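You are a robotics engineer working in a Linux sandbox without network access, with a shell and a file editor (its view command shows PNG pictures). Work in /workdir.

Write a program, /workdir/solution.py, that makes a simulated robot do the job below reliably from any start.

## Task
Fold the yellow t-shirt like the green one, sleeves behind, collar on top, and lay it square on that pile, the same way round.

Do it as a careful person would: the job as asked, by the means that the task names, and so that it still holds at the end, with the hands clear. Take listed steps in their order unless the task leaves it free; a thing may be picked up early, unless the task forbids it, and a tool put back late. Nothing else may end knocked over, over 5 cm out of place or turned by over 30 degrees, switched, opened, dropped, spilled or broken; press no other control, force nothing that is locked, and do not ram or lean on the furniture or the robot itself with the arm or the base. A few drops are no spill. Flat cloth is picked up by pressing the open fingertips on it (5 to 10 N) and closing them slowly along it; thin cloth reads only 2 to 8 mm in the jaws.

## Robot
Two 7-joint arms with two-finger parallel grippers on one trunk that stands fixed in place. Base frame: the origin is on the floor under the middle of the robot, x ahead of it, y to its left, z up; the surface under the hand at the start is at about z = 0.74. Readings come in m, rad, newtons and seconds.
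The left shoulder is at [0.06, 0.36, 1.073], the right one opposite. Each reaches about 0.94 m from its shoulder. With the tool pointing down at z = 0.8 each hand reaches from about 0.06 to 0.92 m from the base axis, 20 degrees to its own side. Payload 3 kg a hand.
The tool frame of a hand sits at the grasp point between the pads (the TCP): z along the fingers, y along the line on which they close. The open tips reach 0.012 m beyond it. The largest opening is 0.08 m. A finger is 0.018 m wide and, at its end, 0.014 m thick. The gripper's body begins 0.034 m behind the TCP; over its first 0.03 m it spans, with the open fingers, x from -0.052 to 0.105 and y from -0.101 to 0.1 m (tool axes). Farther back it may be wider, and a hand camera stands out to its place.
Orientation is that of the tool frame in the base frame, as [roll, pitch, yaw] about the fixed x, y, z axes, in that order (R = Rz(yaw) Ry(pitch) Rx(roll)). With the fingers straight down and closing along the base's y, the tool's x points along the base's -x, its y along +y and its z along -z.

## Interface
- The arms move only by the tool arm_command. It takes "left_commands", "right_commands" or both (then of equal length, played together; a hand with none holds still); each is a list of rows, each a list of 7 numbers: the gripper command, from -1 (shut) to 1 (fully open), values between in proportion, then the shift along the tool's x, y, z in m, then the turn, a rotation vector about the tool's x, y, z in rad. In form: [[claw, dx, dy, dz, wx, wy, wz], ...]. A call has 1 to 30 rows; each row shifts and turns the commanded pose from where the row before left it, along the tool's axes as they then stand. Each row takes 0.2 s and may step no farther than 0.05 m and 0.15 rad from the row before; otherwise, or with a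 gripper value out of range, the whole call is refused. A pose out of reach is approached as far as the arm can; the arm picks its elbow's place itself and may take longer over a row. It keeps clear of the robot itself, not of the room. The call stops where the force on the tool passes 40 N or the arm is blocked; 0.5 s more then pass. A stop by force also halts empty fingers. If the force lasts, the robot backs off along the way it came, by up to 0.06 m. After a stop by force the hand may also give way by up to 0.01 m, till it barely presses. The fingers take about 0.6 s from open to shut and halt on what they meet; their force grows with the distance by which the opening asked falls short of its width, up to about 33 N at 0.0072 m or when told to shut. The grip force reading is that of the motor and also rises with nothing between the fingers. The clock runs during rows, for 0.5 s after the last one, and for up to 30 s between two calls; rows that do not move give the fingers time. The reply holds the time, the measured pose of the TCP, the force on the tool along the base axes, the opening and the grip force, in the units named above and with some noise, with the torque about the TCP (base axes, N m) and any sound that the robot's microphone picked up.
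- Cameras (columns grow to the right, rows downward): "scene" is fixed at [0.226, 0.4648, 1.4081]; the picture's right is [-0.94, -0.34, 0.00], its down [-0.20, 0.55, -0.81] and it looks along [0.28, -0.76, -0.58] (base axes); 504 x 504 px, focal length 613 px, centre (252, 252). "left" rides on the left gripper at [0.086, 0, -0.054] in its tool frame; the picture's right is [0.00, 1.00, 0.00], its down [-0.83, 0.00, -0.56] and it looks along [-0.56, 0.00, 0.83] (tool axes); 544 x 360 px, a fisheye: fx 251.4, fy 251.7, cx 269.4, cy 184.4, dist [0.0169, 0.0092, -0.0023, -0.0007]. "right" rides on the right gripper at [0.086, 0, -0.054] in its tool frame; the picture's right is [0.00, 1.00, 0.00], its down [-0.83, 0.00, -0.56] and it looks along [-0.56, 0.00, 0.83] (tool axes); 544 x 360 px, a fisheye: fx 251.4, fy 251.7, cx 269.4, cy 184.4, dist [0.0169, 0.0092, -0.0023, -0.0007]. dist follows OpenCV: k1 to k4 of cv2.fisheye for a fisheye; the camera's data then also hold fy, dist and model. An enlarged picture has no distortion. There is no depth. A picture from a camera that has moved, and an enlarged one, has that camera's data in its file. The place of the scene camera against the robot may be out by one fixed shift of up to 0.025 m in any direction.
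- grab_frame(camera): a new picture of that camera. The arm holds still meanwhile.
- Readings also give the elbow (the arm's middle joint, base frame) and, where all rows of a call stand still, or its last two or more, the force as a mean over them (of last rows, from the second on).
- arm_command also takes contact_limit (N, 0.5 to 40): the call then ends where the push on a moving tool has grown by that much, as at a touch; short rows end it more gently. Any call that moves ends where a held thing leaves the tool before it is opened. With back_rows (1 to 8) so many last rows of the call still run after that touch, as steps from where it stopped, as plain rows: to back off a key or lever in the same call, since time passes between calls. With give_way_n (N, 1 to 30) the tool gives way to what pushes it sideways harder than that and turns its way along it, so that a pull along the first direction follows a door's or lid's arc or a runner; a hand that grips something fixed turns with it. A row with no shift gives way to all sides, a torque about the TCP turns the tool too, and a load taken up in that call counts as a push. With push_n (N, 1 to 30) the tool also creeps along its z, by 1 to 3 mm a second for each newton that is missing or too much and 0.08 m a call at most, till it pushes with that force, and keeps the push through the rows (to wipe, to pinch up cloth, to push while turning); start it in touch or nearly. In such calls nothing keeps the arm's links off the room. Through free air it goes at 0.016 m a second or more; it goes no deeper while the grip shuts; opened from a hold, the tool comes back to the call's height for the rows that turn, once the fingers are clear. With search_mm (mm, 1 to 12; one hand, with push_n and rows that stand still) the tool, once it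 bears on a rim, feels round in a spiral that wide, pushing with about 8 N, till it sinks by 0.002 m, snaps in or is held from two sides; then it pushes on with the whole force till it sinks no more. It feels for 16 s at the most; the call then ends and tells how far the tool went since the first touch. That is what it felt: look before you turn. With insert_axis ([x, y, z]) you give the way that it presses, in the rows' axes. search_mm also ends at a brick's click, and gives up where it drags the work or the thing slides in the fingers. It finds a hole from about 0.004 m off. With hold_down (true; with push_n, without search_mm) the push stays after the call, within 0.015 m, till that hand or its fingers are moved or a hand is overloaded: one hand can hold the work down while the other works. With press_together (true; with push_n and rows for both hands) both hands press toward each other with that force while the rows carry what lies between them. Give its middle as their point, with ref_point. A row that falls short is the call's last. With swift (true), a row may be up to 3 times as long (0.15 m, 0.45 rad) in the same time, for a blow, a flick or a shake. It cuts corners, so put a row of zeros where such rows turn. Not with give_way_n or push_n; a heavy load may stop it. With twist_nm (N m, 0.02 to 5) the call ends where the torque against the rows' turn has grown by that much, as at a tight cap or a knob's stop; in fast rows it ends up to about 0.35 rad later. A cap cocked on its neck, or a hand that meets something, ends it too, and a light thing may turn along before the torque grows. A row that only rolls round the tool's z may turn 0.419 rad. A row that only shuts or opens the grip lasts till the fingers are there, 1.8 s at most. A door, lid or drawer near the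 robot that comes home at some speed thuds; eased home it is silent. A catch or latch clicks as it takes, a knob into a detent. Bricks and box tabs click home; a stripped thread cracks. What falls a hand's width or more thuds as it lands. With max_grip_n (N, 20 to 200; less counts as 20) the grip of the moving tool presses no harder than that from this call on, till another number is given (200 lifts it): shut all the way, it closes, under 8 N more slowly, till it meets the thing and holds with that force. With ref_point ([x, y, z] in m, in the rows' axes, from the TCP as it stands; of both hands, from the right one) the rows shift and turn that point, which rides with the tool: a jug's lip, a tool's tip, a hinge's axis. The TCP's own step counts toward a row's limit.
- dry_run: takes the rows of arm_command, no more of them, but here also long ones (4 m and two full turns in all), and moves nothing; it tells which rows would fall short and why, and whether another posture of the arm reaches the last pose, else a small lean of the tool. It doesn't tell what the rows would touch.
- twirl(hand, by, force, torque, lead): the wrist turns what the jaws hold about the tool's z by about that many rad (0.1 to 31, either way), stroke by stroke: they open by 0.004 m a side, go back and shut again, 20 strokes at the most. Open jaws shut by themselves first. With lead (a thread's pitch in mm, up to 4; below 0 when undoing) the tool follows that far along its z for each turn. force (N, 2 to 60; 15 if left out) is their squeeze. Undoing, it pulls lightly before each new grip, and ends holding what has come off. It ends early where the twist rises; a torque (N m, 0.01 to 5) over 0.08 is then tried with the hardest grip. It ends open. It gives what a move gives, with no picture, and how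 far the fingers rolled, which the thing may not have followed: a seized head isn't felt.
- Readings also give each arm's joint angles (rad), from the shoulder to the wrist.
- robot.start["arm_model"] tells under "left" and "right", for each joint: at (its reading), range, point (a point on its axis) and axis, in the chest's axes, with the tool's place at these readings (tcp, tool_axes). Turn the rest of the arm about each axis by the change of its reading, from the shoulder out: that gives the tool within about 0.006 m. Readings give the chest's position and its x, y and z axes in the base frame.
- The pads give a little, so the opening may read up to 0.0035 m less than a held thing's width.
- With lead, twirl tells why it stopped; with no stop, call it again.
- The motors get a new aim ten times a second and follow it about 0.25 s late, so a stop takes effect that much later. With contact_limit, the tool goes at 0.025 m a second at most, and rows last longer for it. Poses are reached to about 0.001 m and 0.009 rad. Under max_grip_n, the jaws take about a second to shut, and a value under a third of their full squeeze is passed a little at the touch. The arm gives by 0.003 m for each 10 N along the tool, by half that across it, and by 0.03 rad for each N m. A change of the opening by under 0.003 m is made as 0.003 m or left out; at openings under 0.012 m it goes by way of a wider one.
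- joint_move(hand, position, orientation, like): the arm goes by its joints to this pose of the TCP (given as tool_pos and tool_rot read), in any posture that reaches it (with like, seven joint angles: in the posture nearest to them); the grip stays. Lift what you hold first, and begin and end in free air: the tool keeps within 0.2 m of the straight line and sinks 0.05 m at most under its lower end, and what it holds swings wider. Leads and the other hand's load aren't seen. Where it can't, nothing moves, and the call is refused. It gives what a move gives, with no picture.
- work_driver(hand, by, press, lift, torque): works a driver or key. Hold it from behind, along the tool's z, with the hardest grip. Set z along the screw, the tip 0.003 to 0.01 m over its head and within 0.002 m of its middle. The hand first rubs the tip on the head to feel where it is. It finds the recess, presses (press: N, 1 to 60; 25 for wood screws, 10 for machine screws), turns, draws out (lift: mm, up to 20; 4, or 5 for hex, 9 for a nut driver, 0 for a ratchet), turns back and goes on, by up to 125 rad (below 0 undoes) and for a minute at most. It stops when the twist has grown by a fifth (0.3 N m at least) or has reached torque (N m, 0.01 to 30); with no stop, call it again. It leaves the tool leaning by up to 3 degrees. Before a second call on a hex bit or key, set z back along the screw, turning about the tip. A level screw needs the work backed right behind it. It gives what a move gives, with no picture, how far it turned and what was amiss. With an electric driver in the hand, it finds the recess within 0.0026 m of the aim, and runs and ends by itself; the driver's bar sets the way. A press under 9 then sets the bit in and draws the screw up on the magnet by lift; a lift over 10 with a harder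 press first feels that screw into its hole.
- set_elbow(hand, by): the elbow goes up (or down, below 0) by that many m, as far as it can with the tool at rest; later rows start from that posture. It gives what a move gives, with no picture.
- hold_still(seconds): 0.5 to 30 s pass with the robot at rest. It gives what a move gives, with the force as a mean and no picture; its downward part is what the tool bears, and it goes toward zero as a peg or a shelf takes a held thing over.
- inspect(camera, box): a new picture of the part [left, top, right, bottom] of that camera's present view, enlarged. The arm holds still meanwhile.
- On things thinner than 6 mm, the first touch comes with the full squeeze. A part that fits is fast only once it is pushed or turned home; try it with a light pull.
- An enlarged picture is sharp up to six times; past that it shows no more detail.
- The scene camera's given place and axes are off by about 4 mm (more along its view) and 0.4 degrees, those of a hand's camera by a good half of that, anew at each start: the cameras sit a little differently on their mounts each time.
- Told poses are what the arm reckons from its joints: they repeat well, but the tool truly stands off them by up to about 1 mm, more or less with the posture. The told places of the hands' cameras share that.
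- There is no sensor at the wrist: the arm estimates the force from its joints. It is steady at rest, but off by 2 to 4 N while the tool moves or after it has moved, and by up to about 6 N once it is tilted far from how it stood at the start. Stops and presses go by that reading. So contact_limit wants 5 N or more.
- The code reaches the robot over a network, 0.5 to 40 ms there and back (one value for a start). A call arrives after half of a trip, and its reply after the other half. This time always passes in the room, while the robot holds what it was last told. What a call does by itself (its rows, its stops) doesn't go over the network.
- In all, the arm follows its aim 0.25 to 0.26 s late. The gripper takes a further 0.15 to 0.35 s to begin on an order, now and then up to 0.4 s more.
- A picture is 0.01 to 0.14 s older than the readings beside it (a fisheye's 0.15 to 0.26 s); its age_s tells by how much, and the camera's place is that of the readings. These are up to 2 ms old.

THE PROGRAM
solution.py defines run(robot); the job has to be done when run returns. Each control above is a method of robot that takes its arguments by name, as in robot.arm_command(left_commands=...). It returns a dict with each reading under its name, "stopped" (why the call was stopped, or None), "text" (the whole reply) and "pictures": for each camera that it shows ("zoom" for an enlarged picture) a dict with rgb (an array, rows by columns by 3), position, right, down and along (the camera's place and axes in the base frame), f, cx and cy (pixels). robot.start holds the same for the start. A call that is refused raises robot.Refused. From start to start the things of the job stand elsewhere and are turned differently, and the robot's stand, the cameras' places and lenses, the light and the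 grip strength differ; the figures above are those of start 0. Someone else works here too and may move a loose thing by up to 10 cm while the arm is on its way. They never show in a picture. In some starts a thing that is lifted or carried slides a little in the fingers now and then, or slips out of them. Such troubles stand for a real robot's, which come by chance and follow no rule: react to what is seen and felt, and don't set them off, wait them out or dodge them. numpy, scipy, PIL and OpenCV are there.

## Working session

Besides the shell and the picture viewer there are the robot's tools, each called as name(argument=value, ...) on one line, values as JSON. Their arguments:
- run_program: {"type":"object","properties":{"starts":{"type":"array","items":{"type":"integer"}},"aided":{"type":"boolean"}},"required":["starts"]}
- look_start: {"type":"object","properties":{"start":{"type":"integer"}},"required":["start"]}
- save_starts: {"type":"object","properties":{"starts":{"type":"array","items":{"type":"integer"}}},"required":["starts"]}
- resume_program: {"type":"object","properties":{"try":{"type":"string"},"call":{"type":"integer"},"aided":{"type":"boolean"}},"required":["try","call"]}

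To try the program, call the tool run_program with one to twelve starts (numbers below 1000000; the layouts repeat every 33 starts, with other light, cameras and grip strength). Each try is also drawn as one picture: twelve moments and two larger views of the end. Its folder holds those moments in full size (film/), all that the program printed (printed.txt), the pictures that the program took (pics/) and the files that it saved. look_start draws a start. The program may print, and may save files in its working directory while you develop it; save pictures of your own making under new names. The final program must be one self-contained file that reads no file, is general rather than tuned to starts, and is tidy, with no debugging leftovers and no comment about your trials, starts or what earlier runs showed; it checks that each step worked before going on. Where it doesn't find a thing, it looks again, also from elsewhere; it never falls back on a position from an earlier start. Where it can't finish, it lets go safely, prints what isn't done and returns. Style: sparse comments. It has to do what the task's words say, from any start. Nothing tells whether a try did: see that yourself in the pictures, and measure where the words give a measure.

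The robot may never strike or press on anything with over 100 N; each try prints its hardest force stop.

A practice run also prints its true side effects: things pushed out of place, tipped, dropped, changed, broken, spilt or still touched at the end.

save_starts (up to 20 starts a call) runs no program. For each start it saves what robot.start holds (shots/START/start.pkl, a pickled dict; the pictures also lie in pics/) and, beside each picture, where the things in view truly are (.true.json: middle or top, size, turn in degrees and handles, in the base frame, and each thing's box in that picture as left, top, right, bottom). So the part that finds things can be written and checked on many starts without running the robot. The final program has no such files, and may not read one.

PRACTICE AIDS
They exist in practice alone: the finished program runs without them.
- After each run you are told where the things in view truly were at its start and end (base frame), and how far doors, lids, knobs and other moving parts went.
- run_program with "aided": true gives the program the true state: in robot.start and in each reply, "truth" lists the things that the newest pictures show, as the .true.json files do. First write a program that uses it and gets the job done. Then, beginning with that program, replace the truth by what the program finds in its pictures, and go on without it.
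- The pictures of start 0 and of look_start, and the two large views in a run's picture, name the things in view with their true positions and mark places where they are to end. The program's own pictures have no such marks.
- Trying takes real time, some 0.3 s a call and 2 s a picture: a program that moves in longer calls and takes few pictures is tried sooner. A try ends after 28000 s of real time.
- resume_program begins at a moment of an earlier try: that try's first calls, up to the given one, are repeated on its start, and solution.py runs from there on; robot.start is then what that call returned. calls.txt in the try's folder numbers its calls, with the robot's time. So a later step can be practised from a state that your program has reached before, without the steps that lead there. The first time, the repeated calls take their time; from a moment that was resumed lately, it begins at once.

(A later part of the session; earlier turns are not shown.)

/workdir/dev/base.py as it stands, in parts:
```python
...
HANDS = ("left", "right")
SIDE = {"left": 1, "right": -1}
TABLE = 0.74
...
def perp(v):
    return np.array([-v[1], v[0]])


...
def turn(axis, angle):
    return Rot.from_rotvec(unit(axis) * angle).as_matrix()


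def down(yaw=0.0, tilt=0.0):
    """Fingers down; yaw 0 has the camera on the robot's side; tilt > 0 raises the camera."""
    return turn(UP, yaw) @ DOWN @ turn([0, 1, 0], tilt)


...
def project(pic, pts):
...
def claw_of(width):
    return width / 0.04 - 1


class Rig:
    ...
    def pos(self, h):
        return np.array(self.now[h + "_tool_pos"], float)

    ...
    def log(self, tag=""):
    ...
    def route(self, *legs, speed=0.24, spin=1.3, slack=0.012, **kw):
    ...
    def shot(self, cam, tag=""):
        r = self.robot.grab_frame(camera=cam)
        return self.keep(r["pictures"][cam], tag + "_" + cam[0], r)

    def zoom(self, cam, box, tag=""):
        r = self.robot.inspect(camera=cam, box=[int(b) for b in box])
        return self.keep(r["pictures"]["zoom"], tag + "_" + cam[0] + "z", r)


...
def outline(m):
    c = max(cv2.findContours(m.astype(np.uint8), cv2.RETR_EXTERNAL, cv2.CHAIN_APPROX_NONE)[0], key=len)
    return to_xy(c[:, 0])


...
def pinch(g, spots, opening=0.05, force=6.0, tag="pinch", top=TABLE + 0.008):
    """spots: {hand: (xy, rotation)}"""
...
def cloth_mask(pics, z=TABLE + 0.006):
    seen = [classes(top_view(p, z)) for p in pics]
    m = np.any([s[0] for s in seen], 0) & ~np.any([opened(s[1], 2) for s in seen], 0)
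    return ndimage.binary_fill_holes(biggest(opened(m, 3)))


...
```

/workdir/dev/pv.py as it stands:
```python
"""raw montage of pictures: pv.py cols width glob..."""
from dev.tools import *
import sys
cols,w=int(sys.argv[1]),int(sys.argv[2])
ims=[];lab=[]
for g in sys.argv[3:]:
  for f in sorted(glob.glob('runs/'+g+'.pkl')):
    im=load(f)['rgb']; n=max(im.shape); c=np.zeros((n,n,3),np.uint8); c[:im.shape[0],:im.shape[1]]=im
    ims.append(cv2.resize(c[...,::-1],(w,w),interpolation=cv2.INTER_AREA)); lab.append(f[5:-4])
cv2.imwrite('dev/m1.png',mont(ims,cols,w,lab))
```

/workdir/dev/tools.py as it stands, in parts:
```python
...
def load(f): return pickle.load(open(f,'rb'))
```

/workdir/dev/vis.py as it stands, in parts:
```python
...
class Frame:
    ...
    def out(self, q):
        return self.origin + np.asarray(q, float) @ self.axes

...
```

```bash
cd /workdir; sed -n 1,140p dev/e8.py > /tmp/e8head.py; grep -n "^def " /tmp/e8head.py; cat > dev/e10.py <<'EOF'


BITE = 0.04
FOLD = 0.092


def natural(h):
    return down(-SIDE[h] * np.pi / 2)


def release(g, hands, rise=0.08, shift=(0, 0)):
    g.route({h: (None, None, claw_of(0.025)) for h in hands} | {"rows": 2})
    g.route({h: (g.pos(h) + [*shift, 0.02],) for h in hands}, {h: (g.pos(h) + [*shift, rise],) for h in hands})


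def view(g, x, y, tag):
    g.route({h: ([min(x, 0.6), y + SIDE[h] * 0.17, 1.17], natural(h), 1.0) for h in HANDS}, speed=0.45, spin=2)
    pics = [g.shot(h, tag) for h in HANDS]
    P = outline(cloth_mask(pics))
    near = []
    for h, pic in zip(HANDS, pics):
        uv = project(pic, np.c_[P, np.full(len(P), TABLE)]).clip(0, [544, 360])
        near.append(g.zoom(h, np.clip([*(uv.min(0) - 14), *(uv.max(0) + 14)], 0, [544, 360, 544, 360]), tag))
    g.log(tag)
    return cloth_mask(near), near


def peek(g, tag):
    g.shot("scene", tag)
    [g.shot(h, tag) for h in HANDS]


def pair(centre, z, angle, gap, roll=0.0, tilt=-0.2, claw=None):
    """Both hands side by side, the left one toward `angle` + 90 degrees."""
    a = np.array([np.cos(angle), np.sin(angle)])
    return {h: ([*(centre + SIDE[h] * gap / 2 * perp(a)), z], turn([*perp(a), 0], roll) @ down(angle - SIDE[h] * np.pi / 2, tilt), claw) for h in HANDS}


def body(g):
    F = Frame([0.5671987, 0.29793444], 4.664577164964909)
    gap = 0.152
    a0 = (F.angle + np.pi) % (2 * np.pi) - np.pi
    c = F.out([0.02, 0])
    op = claw_of(BITE)
    g.route(pair(c, 1.0, a0, gap + 0.12, claw=op), pair(c, 0.88, a0, gap), speed=0.45, spin=2)
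    pinch(g, {h: (v[0][:2], v[1]) for h, v in pair(c, 0, a0, gap).items()}, BITE, top=TABLE + 0.006)
    g.route(pair(c + 0.03 * F.axis, 0.85, a0, gap), pair(c + 0.2 * F.axis, 1.05, a0, gap), pair(c + 0.3 * F.axis, 1.19, a0, gap), speed=0.2)
    g.log("hung")
    peek(g, "hung")
    P, top = Frame([0.55, -0.02], 0.0), TABLE
    c = c + 0.3 * F.axis
    hem = P.out([0.075, 0])
    g.route(*[pair(c + k * (hem - c), 1.19, a0 * (1 - k), gap) for k in (0.25, 0.5, 0.75, 1)], speed=0.15, spin=0.8)
    g.log("turned")
    peek(g, "turned")
    L = 0.39
    g.route(pair(hem, top + L + 0.02, 0, gap), pair(P.out([0.03, 0]), top + L - 0.02, 0, gap), pair(P.out([-0.115, 0]), top + L - 0.165, 0, gap), speed=0.15)
    g.log("half")
    peek(g, "half")
    r = 0.2
    g.route(*[pair(P.out([-0.1 + r * np.sin(k), 0]), top + 0.035 + (r - 0.01) * np.cos(k), 0, gap, -0.35 * k / 1.57) for k in np.radians([0, 20, 40, 60, 75, 90])], speed=0.15)
    g.log("over")
    release(g, HANDS, shift=(0.015, 0))
    view(g, 0.55, -0.02, "end")


def run(robot):
    g = Rig(robot)
    try:
        body(g)
        print("done")
    except Trouble as e:
        print("trouble", e)
EOF
cat dev/base.py dev/vis.py dev/e10.py > solution.py; python3 dev/fake.py 25 runs/013_start25/v001_packet_l.pkl; tail -5 runs/008_start25/calls.txt; sed -n 120,130p runs/008_start25/calls.txt
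```

```text
7:def natural(h):
11:def reaches(h, p, R):
16:def release(g, hands, rise=0.08, shift=(0, 0)):
21:def view(g, x, y, tag):
33:def corner(Q, q, direction, radius):
38:def side_spots(m, F, side):
46:def take(g, F, spots, across=None):
61:def lay(g, held, crease, yc):
80:def fold_over(g, radius, toward, tilt=0.35, end=0.006):
94:def clipped(lo, hi):
98:def flatten(g, S):
124:def second_side(g, S):
135:def dry(g, legs):
140:def pair_legs(F, s, mid, gap, near, far, roll, end):
   dry {'text': 'ok'}
pinch near t=4.0/0 | l [0.642 0.274 0.758] F[0.0, 0.0, 0.0] w0.04 | r [0.49  0.282 0.758] F[0.0, 0.0, 0.0] w0.04 el -0.36
pinch shut t=5.5/0 | l [0.642 0.274 0.758] F[0.0, 0.0, 0.0] w0.004 | r [0.49  0.282 0.758] F[0.0, 0.0, 0.0] w0.004 el -0.36
     []
hung t=9.0/0 | l [ 0.628 -0.025  1.19 ] F[0.0, 0.0, 0.0] w0.004 | r [ 0.476 -0.018  1.19 ] F[0.0, 0.0, 0.0] w0.004 el -0.36
turned t=11.9/0 | l [0.625 0.056 1.19 ] F[0.0, 0.0, 0.0] w0.004 | r [ 0.625 -0.096  1.19 ] F[0.0, 0.0, 0.0] w0.004 el -0.36
half t=14.8/0 | l [0.435 0.056 0.965] F[0.0, 0.0, 0.0] w0.004 | r [ 0.435 -0.096  0.965] F[0.0, 0.0, 0.0] w0.004 el -0.36
over t=18.1/0 | l [0.65  0.056 0.775] F[0.0, 0.0, 0.0] w0.004 | r [ 0.65  -0.096  0.775] F[0.0, 0.0, 0.0] w0.004 el -0.36
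end t=21.4/0 | l [0.55 0.15 1.17] F[0.0, 0.0, 0.0] w0.08 | r [ 0.55 -0.19  1.17] F[0.0, 0.0, 0.0] w0.08 el -0.36
done
124 157.9 s arm_command
125 158.0 s grab_frame
126 158.0 s grab_frame
127 158.1 s inspect
128 158.2 s inspect
120 154.8 s arm_command
121 154.8 s dry_run
122 156.0 s arm_command
123 156.0 s dry_run
124 157.9 s arm_command
125 158.0 s grab_frame
126 158.0 s grab_frame
127 158.1 s inspect
128 158.2 s inspect
```

```bash
cd /workdir; sed -i 's/gap, -0.35 \* k/gap, 0.35 * k/' dev/e10.py; cat dev/base.py dev/vis.py dev/e10.py > solution.py
```

```text
(no output)
```

resume_program(try="008_start25", call=128, aided=true)

```text
start 25: the program ran to its end; ended at 189 s after 32 calls; force stops 0; side effects: none; picture: runs/017_start25/film.png
truly, at the start (base frame, m): yellow t-shirt middle [0.604, -0.041, 0.77], its own corners (two of the hem, then the upper outer ends) [[0.567, -0.044, 0.741], [0.553, 0.013, 0.742], [0.55, -0.029, 0.763], [0.635, -0.027, 0.741]], the middle of its top edge [0.609, 0.031, 0.743], 21% lying open; folded green t-shirt middle [0.519, -0.384, 0.771], turned -96.0 degrees; folded blue t-shirt middle [0.529, -0.387, 0.75], turned -99.0 degrees; scrap tray middle [0.768, 0.525, 0.751], turned -90.0 degrees
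truly, at the end (base frame, m): yellow t-shirt middle [0.584, -0.014, 0.754], its own corners (two of the hem, then the upper outer ends) [[0.655, 0.013, 0.745], [0.641, -0.075, 0.746], [0.616, -0.009, 0.761], [0.593, 0.069, 0.75]], the middle of its top edge [0.702, 0.0, 0.742], 29% lying open; folded green t-shirt middle [0.519, -0.384, 0.771], turned -96.0 degrees
done
```

View /workdir/runs/017_start25/film.png

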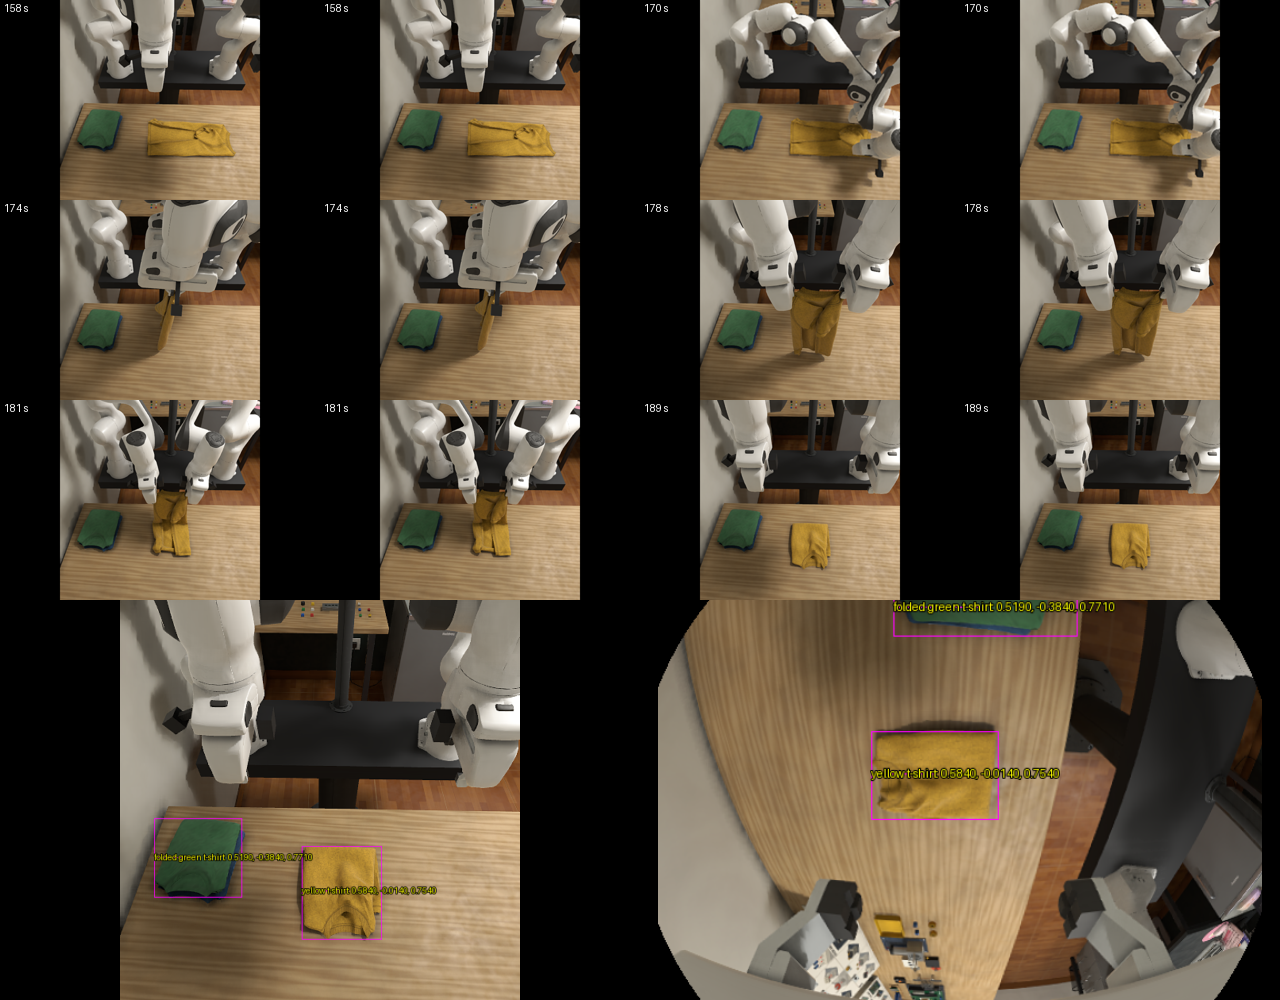

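```bash
cd /workdir; grep -v truth runs/017_start25/log.txt | cut -c1-220; python3 dev/pv.py 3 520 '017_start25/v*'
```

```text
   dry {'stopped': None, 'text': 'every row is in reach', 'every row is in reach': ''}
pinch near t=162.3/11 | l [0.642 0.274 0.758] F[-1.9, -3.0, 2.0] w0.0396 | r [0.491 0.282 0.76 ] F[0.8, 0.2, 2.0] w0.04 el -0.07
pinch shut t=169.9/72 | l [0.642 0.274 0.758] F[-2.3, -1.0, 6.8] w0.0056 | r [0.492 0.282 0.758] F[0.6, -0.2, 6.0] w0.0044 el -0.07
     []
hung t=174.4/116 | l [ 0.626 -0.027  1.186] F[-2.5, -1.6, 0.4] w0.0052 | r [ 0.476 -0.02   1.185] F[1.4, 0.6, -0.4] w0.0019 el -0.36
turned t=177.6/145 | l [0.626 0.057 1.189] F[-3.3, -2.0, 1.5] w0.0048 | r [ 0.624 -0.096  1.19 ] F[-0.3, 1.4, -1.8] w0.0019 el -0.28
half t=180.8/173 | l [0.434 0.055 0.966] F[-5.2, -1.4, 2.5] w0.0048 | r [ 0.435 -0.097  0.966] F[1.2, 0.3, -0.3] w0.0019 el -0.37
over t=184.4/210 | l [0.649 0.055 0.774] F[-1.7, -3.5, 2.0] w0.0048 | r [ 0.65  -0.096  0.775] F[-0.3, 1.1, 0.1] w0.0019 el -0.18
end t=188.7/244 | l [0.55  0.15  1.171] F[-2.5, 0.0, 2.4] w0.0799 | r [ 0.551 -0.191  1.17 ] F[-0.2, 0.5, 0.4] w0.0799 el -0.39
```

View /workdir/dev/m1.png

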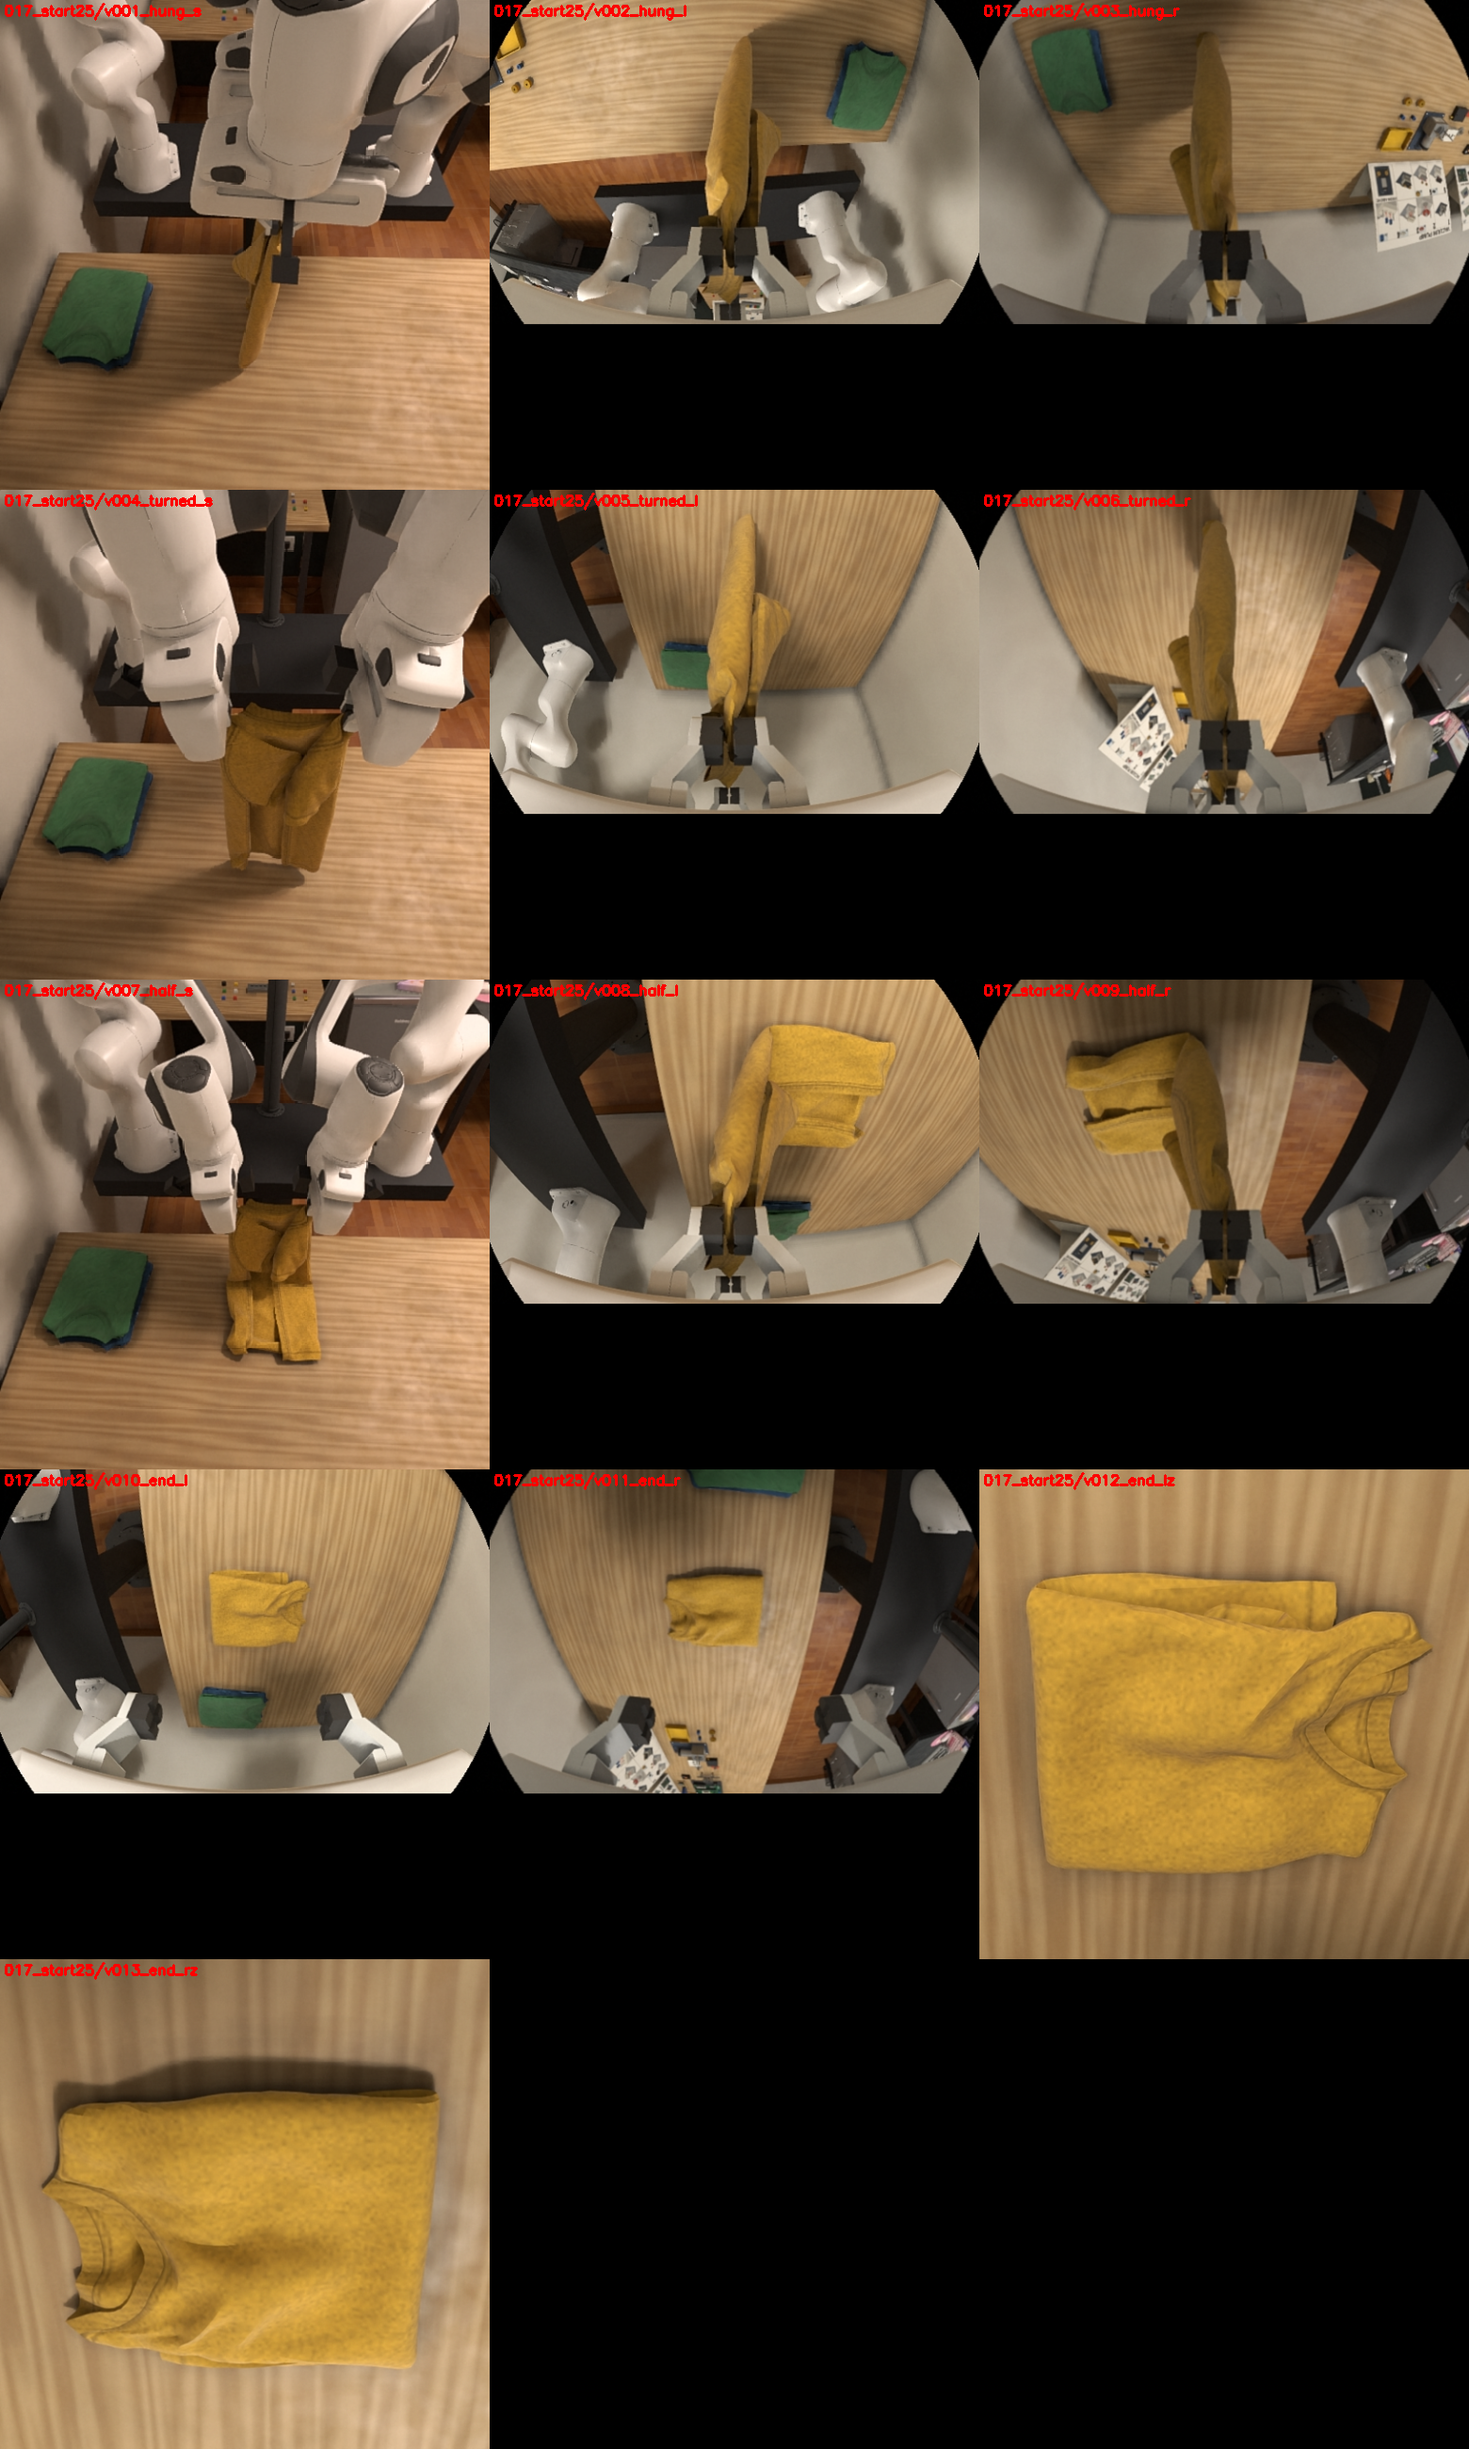

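```bash
cd /workdir; cat > dev/lay.py <<'EOF'
from dev.tools import *
import json
for s in range(33):
    d=load(f'shots/{s}/start.pkl')
    T={}
    for f in glob.glob(f'shots/{s}/pics/*.true.json'):
        for t in json.load(open(f))['things']: T[t['name']]=t
    g=T.get('folded green t-shirt'); y=T.get('yellow t-shirt')
    others=[(n[:10],t['centre'][:2]) for n,t in T.items() if 't-shirt' not in n and t['centre'][1]<0.6 and t['centre'][0]<0.95]
    print(s, g and g['centre'][:2], g and g['yaw'], y and y['centre'][:2], np.round(d['chest position'],3), others)
print(d['arm_model']['right']['range'])
EOF
python3 -m dev.lay; grep -h "^{'edge" runs/00[56]*/log.txt | sort -u
```

```text
0 [0.417, -0.329] -96.0 [0.416, -0.048] [0.    0.    1.073] []
1 [0.641, -0.439] -56.0 [0.687, -0.162] [-0.     0.     1.073] []
2 [0.493, -0.422] -106.0 [0.502, -0.221] [0.    0.    1.073] []
3 [0.517, -0.325] -71.0 [0.455, -0.058] [-0.     0.     1.073] []
4 [0.534, -0.328] -87.0 [0.592, -0.043] [-0.     0.     1.073] []
5 [0.575, -0.316] -74.0 [0.526, -0.092] [-0.     0.     1.073] []
6 [0.519, -0.364] -79.0 [0.543, -0.094] [ 0.    -0.     1.073] [('scrap tray', [0.768, 0.525])]
7 [0.539, -0.424] -71.0 [0.542, -0.11] [0.    0.    1.073] []
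8 [0.599, -0.378] -101.0 [0.669, -0.003] [0.    0.    1.073] []
9 [0.543, -0.357] -117.0 [0.53, -0.094] [0.    0.    1.073] []
10 [0.52, -0.327] -104.0 [0.477, -0.075] [ 0.    -0.     1.073] []
11 [0.544, -0.348] -79.0 [0.589, -0.033] [0.    0.    1.073] []
12 [0.557, -0.366] -93.0 [0.532, -0.053] [-0.     0.     1.073] []
13 [0.481, -0.387] -76.0 [0.497, -0.17] [ 0.    -0.     1.073] []
14 [0.712, -0.358] -112.0 [0.574, -0.051] [ 0.    -0.     1.073] []
15 [0.504, -0.317] -99.0 [0.584, -0.032] [ 0.    -0.     1.073] []
16 [0.522, -0.296] -105.0 [0.552, -0.093] [-0.    -0.     1.073] []
17 [0.446, -0.42] -106.0 [0.454, -0.143] [-0.    -0.     1.073] []
18 [0.75, -0.384] -100.0 [0.766, -0.124] [0.    0.    1.073] []
19 [0.558, -0.306] -111.0 [0.527, -0.055] [-0.     0.     1.073] []
20 [0.525, -0.369] -110.0 [0.484, -0.091] [0.    0.    1.073] [('scrap tray', [0.668, 0.475])]
21 [0.438, -0.402] -104.0 [0.439, -0.151] [ 0.    -0.     1.073] []
22 [0.421, -0.379] -107.0 [0.479, -0.147] [-0.     0.     1.073] []
23 [0.567, -0.385] -88.0 [0.493, -0.126] [-0.    -0.     1.073] []
24 [0.59, -0.374] -103.0 [0.617, -0.076] [0.    0.    1.073] []
25 [0.519, -0.384] -96.0 [0.604, -0.041] [-0.    -0.     1.073] [('scrap tray', [0.768, 0.525])]
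26 [0.456, -0.441] -83.0 [0.449, -0.204] [ 0.    -0.     1.073] []
27 [0.452, -0.389] -85.0 [0.506, -0.166] [ 0.    -0.     1.073] []
28 [0.613, -0.334] -114.0 [0.607, -0.063] [-0.    -0.     1.073] []
29 [0.487, -0.323] -78.0 [0.565, -0.107] [0.    0.    1.073] []
30 [0.592, -0.365] -73.0 [0.585, -0.168] [-0.    -0.     1.073] []
31 [0.563, -0.419] -109.0 [0.501, -0.149] [-0.     0.     1.073] []
32 [0.589, -0.455] -67.0 [0.599, -0.217] [ 0.    -0.     1.073] []
[[-2.86234, 2.86234], [-1.72788, 1.72788], [-2.86234, 2.86234], [0.10472, 3.03687], [-2.86234, 2.86234], [-0.57596, 3.12414], [-3.64774, 2.07694]]
{'edge': 0.228, 'wall': -0.532, 'low': -0.193, 'high': 0.466, 'clear': 0.512, 'X': 0.48}
{'edge': 0.232, 'wall': -0.524, 'low': -0.209, 'high': 0.46, 'clear': 0.512, 'X': 0.48}
{'edge': 0.286, 'wall': -0.63, 'low': -0.303, 'high': 0.362, 'clear': 0.564, 'X': 0.48}
{'edge': 0.288, 'wall': -0.534, 'low': -0.189, 'high': 0.458, 'clear': 0.568, 'X': 0.48}
{'edge': 0.288, 'wall': -0.58, 'low': -0.223, 'high': 0.408, 'clear': 0.562, 'X': 0.48}
{'edge': 0.29, 'wall': -0.572, 'low': -0.269, 'high': 0.414, 'clear': 0.568, 'X': 0.48}
{'edge': 0.328, 'wall': -0.522, 'low': -0.231, 'high': 0.464, 'clear': 0.608, 'X': 0.488}
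{'edge': 0.328, 'wall': -0.53, 'low': -0.277, 'high': 0.452, 'clear': 0.606, 'X': 0.488}
{'edge': 0.336, 'wall': -0.52, 'low': -0.241, 'high': 0.476, 'clear': 0.62, 'X': 0.496}
{'edge': 0.336, 'wall': -0.53, 'low': -0.169, 'high': 0.46, 'clear': 0.616, 'X': 0.496}
{'edge': 0.338, 'wall': -0.526, 'low': -0.221, 'high': 0.462, 'clear': 0.614, 'X': 0.498}
{'edge': 0.388, 'wall': -0.532, 'low': -0.203, 'high': 0.462, 'clear': 0.668, 'X': 0.548}
```

```bash
cd /workdir; cat > /tmp/el.py <<'EOF'
import glob,pickle,numpy as np
from scipy.spatial.transform import Rotation as Rot
seen=set()
for f in sorted(glob.glob('runs/0[01]*/v*.pkl')):
    try: s=pickle.load(open(f,'rb'))['state']
    except Exception: continue
    p=np.round(s['right_tool_pos'],2); R=Rot.from_euler('xyz',s['right_tool_rot']).as_matrix()
    yaw=np.degrees(np.arctan2(-R[1,0],-R[0,0]))
    k=(tuple(np.round(p/0.08)),round(yaw/20),round(s['right_elbow'][1]/0.04))
    if k in seen: continue
    seen.add(k)
    print(f[5:-4][:28].ljust(28),p,int(yaw),np.round(R[:,2],1),'el',np.round(s['right_elbow'],2),np.round(s['right_joint angles'],2))
EOF
python3 /tmp/el.py | tail -60
```

```text
004_start9/v001_heapright    [ 0.59 -0.09  1.12] 0 [-0.4 -0.  -0.9] el [ 0.24 -0.3   1.34] [0.17 0.36 0.3  1.44 0.05 1.69 0.47]
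004_start9/v003_hangrightz   [ 0.48 -0.3   1.11] 85 [ 0.1  0.6 -0.8] el [-0.   -0.44  1.38] [ 0.52 -0.52 -0.56  2.51  0.46  1.02 -1.7 ]
004_start9/v007_hangleftz    [0.47 0.24 0.93] 83 [-0. -0. -1.] el [ 0.26 -0.17  1.25] [ 0.6   0.78  0.51  1.38 -0.4   1.09 -0.28]
005_start11/v001_heapleft    [ 0.42 -0.36  1.1 ] 89 [ 0.  0. -1.] el [-0.05 -0.43  1.37] [ 0.35 -0.65 -0.31  2.58 -0.2   1.19 -1.4 ]
005_start11/v003_laidright   [ 0.42 -0.4   1.1 ] 90 [-0.  0. -1.] el [-0.05 -0.43  1.37] [ 0.32 -0.65 -0.37  2.57 -0.23  1.2  -1.47]
005_start11/v005_laidleft    [0.67 0.16 1.  ] 47 [ 0.  0. -1.] el [ 0.3  -0.15  1.13] [ 0.7   1.14  0.    0.43 -0.    1.56 -0.12]
005_start11/v007_flatleft    [ 0.42 -0.36  1.1 ] 90 [ 0.  0. -1.] el [-0.05 -0.41  1.38] [ 0.24 -0.63 -0.21  2.58 -0.13  1.18 -1.46]
005_start11/v009_flatleft    [ 0.44 -0.27  1.12] 94 [ 0.  0. -1.] el [-0.01 -0.42  1.38] [ 0.52 -0.55 -0.24  2.48 -0.13  1.19 -1.3 ]
005_start16/v001_heapleft    [ 0.42 -0.36  1.1 ] 89 [-0.  0. -1.] el [-0.05 -0.4   1.38] [ 0.2  -0.62 -0.18  2.58 -0.11  1.18 -1.47]
005_start16/v003_laidright   [0.53 0.03 1.13] 90 [ 0.  -0.2 -1. ] el [ 0.19 -0.26  1.35] [ 0.5   0.28  0.29  1.54 -0.25  1.51 -0.74]
005_start16/v005_laidleft    [0.53 0.24 1.21] 84 [ 0.2 -0.  -1. ] el [ 0.23 -0.12  1.22] [ 0.89  0.86  0.26  0.46 -0.42  1.71 -0.52]
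005_start16/v007_flatleft    [ 0.42 -0.36  1.1 ] 90 [-0.  0. -1.] el [-0.05 -0.35  1.38] [-0.06 -0.61  0.05  2.58  0.04  1.18 -1.61]
005_start16/v009_flatleft    [ 0.48 -0.3   1.06] 89 [-0.  0. -1.] el [ 0.02 -0.35  1.4 ] [-0.04 -0.36  0.16  2.48  0.07  1.02 -1.49]
005_start16/v011_flatleft    [ 0.48 -0.3   1.07] 90 [-0.  0. -1.] el [ 0.02 -0.29  1.39] [-0.47 -0.44  0.58  2.46  0.27  1.08 -1.65]
005_start25/v005_laidleft    [0.56 0.25 1.14] 92 [ 0.2  0.  -1. ] el [ 0.24 -0.12  1.19] [ 0.87  0.94  0.2   0.48 -0.33  1.61 -0.67]
005_start25/v009_flatleft    [ 0.42 -0.36  1.1 ] 89 [ 0. -0. -1.] el [-0.05 -0.33  1.38] [-0.15 -0.62  0.13  2.58  0.08  1.18 -1.64]
005_start25/v011_flatleft    [ 0.42 -0.36  1.1 ] 89 [ 0.  0. -1.] el [-0.06 -0.35  1.38] [-0.04 -0.62  0.04  2.58  0.03  1.17 -1.59]
005_start28/v005_laidleft    [0.52 0.25 1.19] 91 [ 0.2  0.  -1. ] el [ 0.23 -0.11  1.21] [ 0.91  0.89  0.22  0.44 -0.38  1.68 -0.62]
005_start28/v007_flatleft    [ 0.42 -0.36  1.1 ] 90 [ 0. -0. -1.] el [-0.05 -0.43  1.37] [ 0.36 -0.64 -0.31  2.57 -0.2   1.2  -1.4 ]
005_start4/v003_laidright    [0.53 0.03 1.13] 89 [ 0.  -0.2 -1. ] el [ 0.19 -0.26  1.35] [ 0.58  0.28  0.2   1.54 -0.23  1.5  -0.76]
005_start4/v007_flatleft     [0.52 0.2  1.21] 89 [ 0.2 -0.  -1. ] el [ 0.2  -0.18  1.3 ] [ 0.88  0.53  0.09  1.01 -0.25  1.46 -0.6 ]
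005_start4/v009_flatleft     [ 0.42 -0.36  1.1 ] 89 [ 0.  0. -1.] el [-0.05 -0.29  1.37] [-0.37 -0.66  0.32  2.58  0.21  1.2  -1.76]
005_start4/v011_flatleft     [ 0.42 -0.36  1.1 ] 90 [ 0. -0. -1.] el [-0.05 -0.31  1.38] [-0.28 -0.62  0.25  2.56  0.14  1.18 -1.72]
005_start5/v003_laidright    [0.53 0.03 1.13] 90 [-0.  -0.2 -1. ] el [ 0.19 -0.26  1.35] [ 0.54  0.28  0.25  1.54 -0.23  1.51 -0.75]
005_start5/v005_laidleft     [0.58 0.16 1.08] 71 [-0.  -0.2 -1. ] el [ 0.27 -0.14  1.18] [ 0.76  1.    0.19  0.48 -0.26  1.83 -0.43]
005_start9/v003_laidright    [ 0.42 -0.42  1.1 ] 89 [ 0.  0. -1.] el [-0.06 -0.41  1.37] [ 0.22 -0.64 -0.34  2.56 -0.21  1.19 -1.55]
005_start9/v005_laidleft     [0.63 0.2  0.99] 33 [ 0.  0. -1.] el [ 0.29 -0.14  1.13] [ 0.74  1.14  0.09  0.47 -0.09  1.52  0.21]
006_start10/v001_site_l      [ 0.38 -0.28  1.2 ] 0 [ 0. -0. -1.] el [-0.09 -0.36  1.36] [ 0.07 -0.74  0.13  2.4   0.09  1.47  0.15]
006_start10/v003_heap_l      [ 0.33 -0.3   1.15] 34 [-0. -0. -1.] el [-0.14 -0.41  1.33] [ 0.23 -0.92 -0.    2.63 -0.    1.44 -0.37]
006_start10/v004_laid_r      [ 0.45 -0.02  1.13] 90 [-0.  0. -1.] el [ 0.09 -0.33  1.4 ] [ 0.56 -0.13  0.15  2.07  0.03  1.2  -0.88]
006_start10/v006_laid_r      [ 0.45 -0.02  1.13] 89 [-0. -0. -1.] el [ 0.09 -0.33  1.4 ] [ 0.56 -0.13  0.15  2.06  0.02  1.21 -0.87]
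006_start10/v008_flat_l      [ 0.57 -0.04  1.17] 89 [ 0.  0. -1.] el [ 0.16 -0.3   1.38] [ 0.39  0.12  0.17  1.67 -0.02  1.35 -1.  ]
006_start11/v001_site_l      [ 0.38 -0.28  1.2 ] 0 [ 0.  0. -1.] el [-0.09 -0.38  1.36] [ 0.17 -0.73  0.05  2.4   0.04  1.47  0.2 ]
006_start11/v003_heap_l      [ 0.33 -0.3   1.15] 34 [-0. -0. -1.] el [-0.13 -0.43  1.33] [ 0.32 -0.93 -0.07  2.63 -0.06  1.44 -0.31]
006_start13/v004_laid_r      [ 0.45 -0.08  1.13] 89 [-0. -0. -1.] el [ 0.06 -0.35  1.4 ] [ 0.48 -0.24  0.13  2.18  0.03  1.2  -0.97]
006_start13/v006_laid_r      [ 0.45 -0.08  1.13] 90 [-0. -0. -1.] el [ 0.06 -0.35  1.4 ] [ 0.48 -0.25  0.13  2.19  0.03  1.2  -0.98]
006_start13/v008_flat_l      [ 0.57 -0.1   1.17] 90 [ 0. -0. -1.] el [ 0.14 -0.32  1.39] [ 0.33  0.04  0.15  1.77 -0.01  1.33 -1.09]
006_start16/v010_flat_l      [ 0.57 -0.02  1.17] 90 [ 0. -0. -1.] el [ 0.17 -0.29  1.37] [ 0.47  0.16  0.13  1.61 -0.02  1.37 -0.98]
006_start2/v004_laid_r       [ 0.45 -0.12  1.13] 90 [-0. -0. -1.] el [ 0.04 -0.36  1.4 ] [ 0.47 -0.3   0.08  2.24  0.02  1.21 -1.04]
006_start2/v006_laid_r       [ 0.45 -0.12  1.13] 89 [ 0. -0. -1.] el [ 0.04 -0.36  1.4 ] [ 0.46 -0.31  0.08  2.25  0.02  1.2  -1.03]
006_start2/v008_flat_l       [ 0.57 -0.14  1.17] 89 [-0.  0. -1.] el [ 0.13 -0.33  1.39] [ 0.35 -0.02  0.05  1.84  0.    1.32 -1.17]
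006_start25/v010_flat_l      [ 0.57 -0.08  1.17] 89 [ 0. -0. -1.] el [ 0.15 -0.31  1.38] [ 0.45  0.06  0.06  1.74 -0.    1.34 -1.07]
006_start28/v012_flat_l      [ 0.6  -0.04  1.17] 89 [ 0. -0. -1.] el [ 0.19 -0.29  1.36] [ 0.47  0.21  0.07  1.54 -0.02  1.39 -1.02]
006_start3/v008_flat_l       [ 0.57 -0.03  1.17] 89 [-0.  0. -1.] el [ 0.17 -0.3   1.38] [ 0.43  0.14  0.15  1.64 -0.02  1.36 -0.99]
006_start6/v004_laid_r       [ 0.47 -0.05  1.13] 89 [ 0. -0. -1.] el [ 0.09 -0.34  1.4 ] [ 0.61 -0.15  0.04  2.09  0.    1.2  -0.92]
006_start6/v012_flat_l       [ 0.6  -0.05  1.17] 90 [-0. -0. -1.] el [ 0.18 -0.29  1.37] [ 0.52  0.19  0.    1.58  0.    1.39 -1.05]
007_start2/v011_one_l        [ 0.58 -0.14  1.17] 90 [ 0.  0. -1.] el [ 0.14 -0.33  1.39] [ 0.3  -0.    0.1   1.82  0.    1.32 -1.18]
007_start2/v015_strip_l      [ 0.55 -0.14  1.17] 90 [ 0. -0. -1.] el [ 0.11 -0.34  1.39] [ 0.72 -0.09 -0.29  1.92 -0.03  1.31 -1.14]
009_start25/v009_pile_r      [ 0.42 -0.34  1.1 ] 0 [ 0.  0. -1.] el [-0.05 -0.41  1.38] [ 0.28 -0.63 -0.2   2.58 -0.12  1.18  0.17]
011_start2/v001_hung_l       [ 0.82 -0.07  1.25] 93 [ 0.5  0.2 -0.8] el [ 0.29 -0.27  1.29] [ 0.35  0.6   0.03  0.95 -0.02  1.03 -1.2 ]
011_start2/v003_laid_l       [ 0.33 -0.07  0.76] 89 [ 0.  0. -1.] el [ 0.19 -0.23  1.34] [ 0.78  0.35  0.02  2.69 -0.11  0.1  -0.65]
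013_start25/v005_pile_r      [ 0.42 -0.34  1.1 ] 0 [-0. -0. -1.] el [-0.05 -0.33  1.38] [-0.14 -0.62  0.18  2.57  0.11  1.18 -0.04]
013_start25/v007_lifted_s    [0.58 0.17 1.1 ] 137 [-0. -0. -1.] el [ 0.28 -0.2   1.25] [ 0.44  0.79  0.68  0.96 -0.46  1.53 -1.43]
013_start25/v009_over_sz     [ 0.65 -0.28  1.1 ] -54 [ 0.  0. -1.] el [ 0.18 -0.35  1.37] [-0.04  0.14  0.18  1.82 -0.02  1.18  1.1 ]
013_start25/v010_mid_sz      [ 0.52 -0.38  0.93] -55 [ 0.  0. -1.] el [ 0.13 -0.36  1.39] [-0.12 -0.04  0.09  2.52  0.01  0.66  0.93]
013_start25/v011_pile_r      [ 0.42 -0.34  1.1 ] 0 [-0. -0. -1.] el [-0.04 -0.2   1.34] [-0.74 -0.8   0.67  2.55  0.48  1.3  -0.37]
017_start25/v001_hung_s      [ 0.48 -0.02  1.19] -2 [ 0.2 -0.  -1. ] el [ 0.1  -0.36  1.4 ] [ 1.13 -0.18 -0.37  2.   -0.22  1.18  0.88]
017_start25/v004_turned_s    [ 0.62 -0.1   1.19] 89 [ 0.   0.2 -1. ] el [ 0.17 -0.28  1.37] [ 1.08  0.19 -0.77  1.61  0.33  1.34 -1.31]
017_start25/v007_half_s      [ 0.44 -0.1   0.97] 90 [-0.   0.2 -1. ] el [ 0.11 -0.37  1.4 ] [ 1.23 -0.19 -0.66  2.58  0.1   0.61 -1.08]
017_start25/v010_end_l       [ 0.55 -0.19  1.17] 90 [-0.  0. -1.] el [ 0.11 -0.39  1.39] [ 1.23 -0.21 -0.83  1.96 -0.15  1.32 -1.12]
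```

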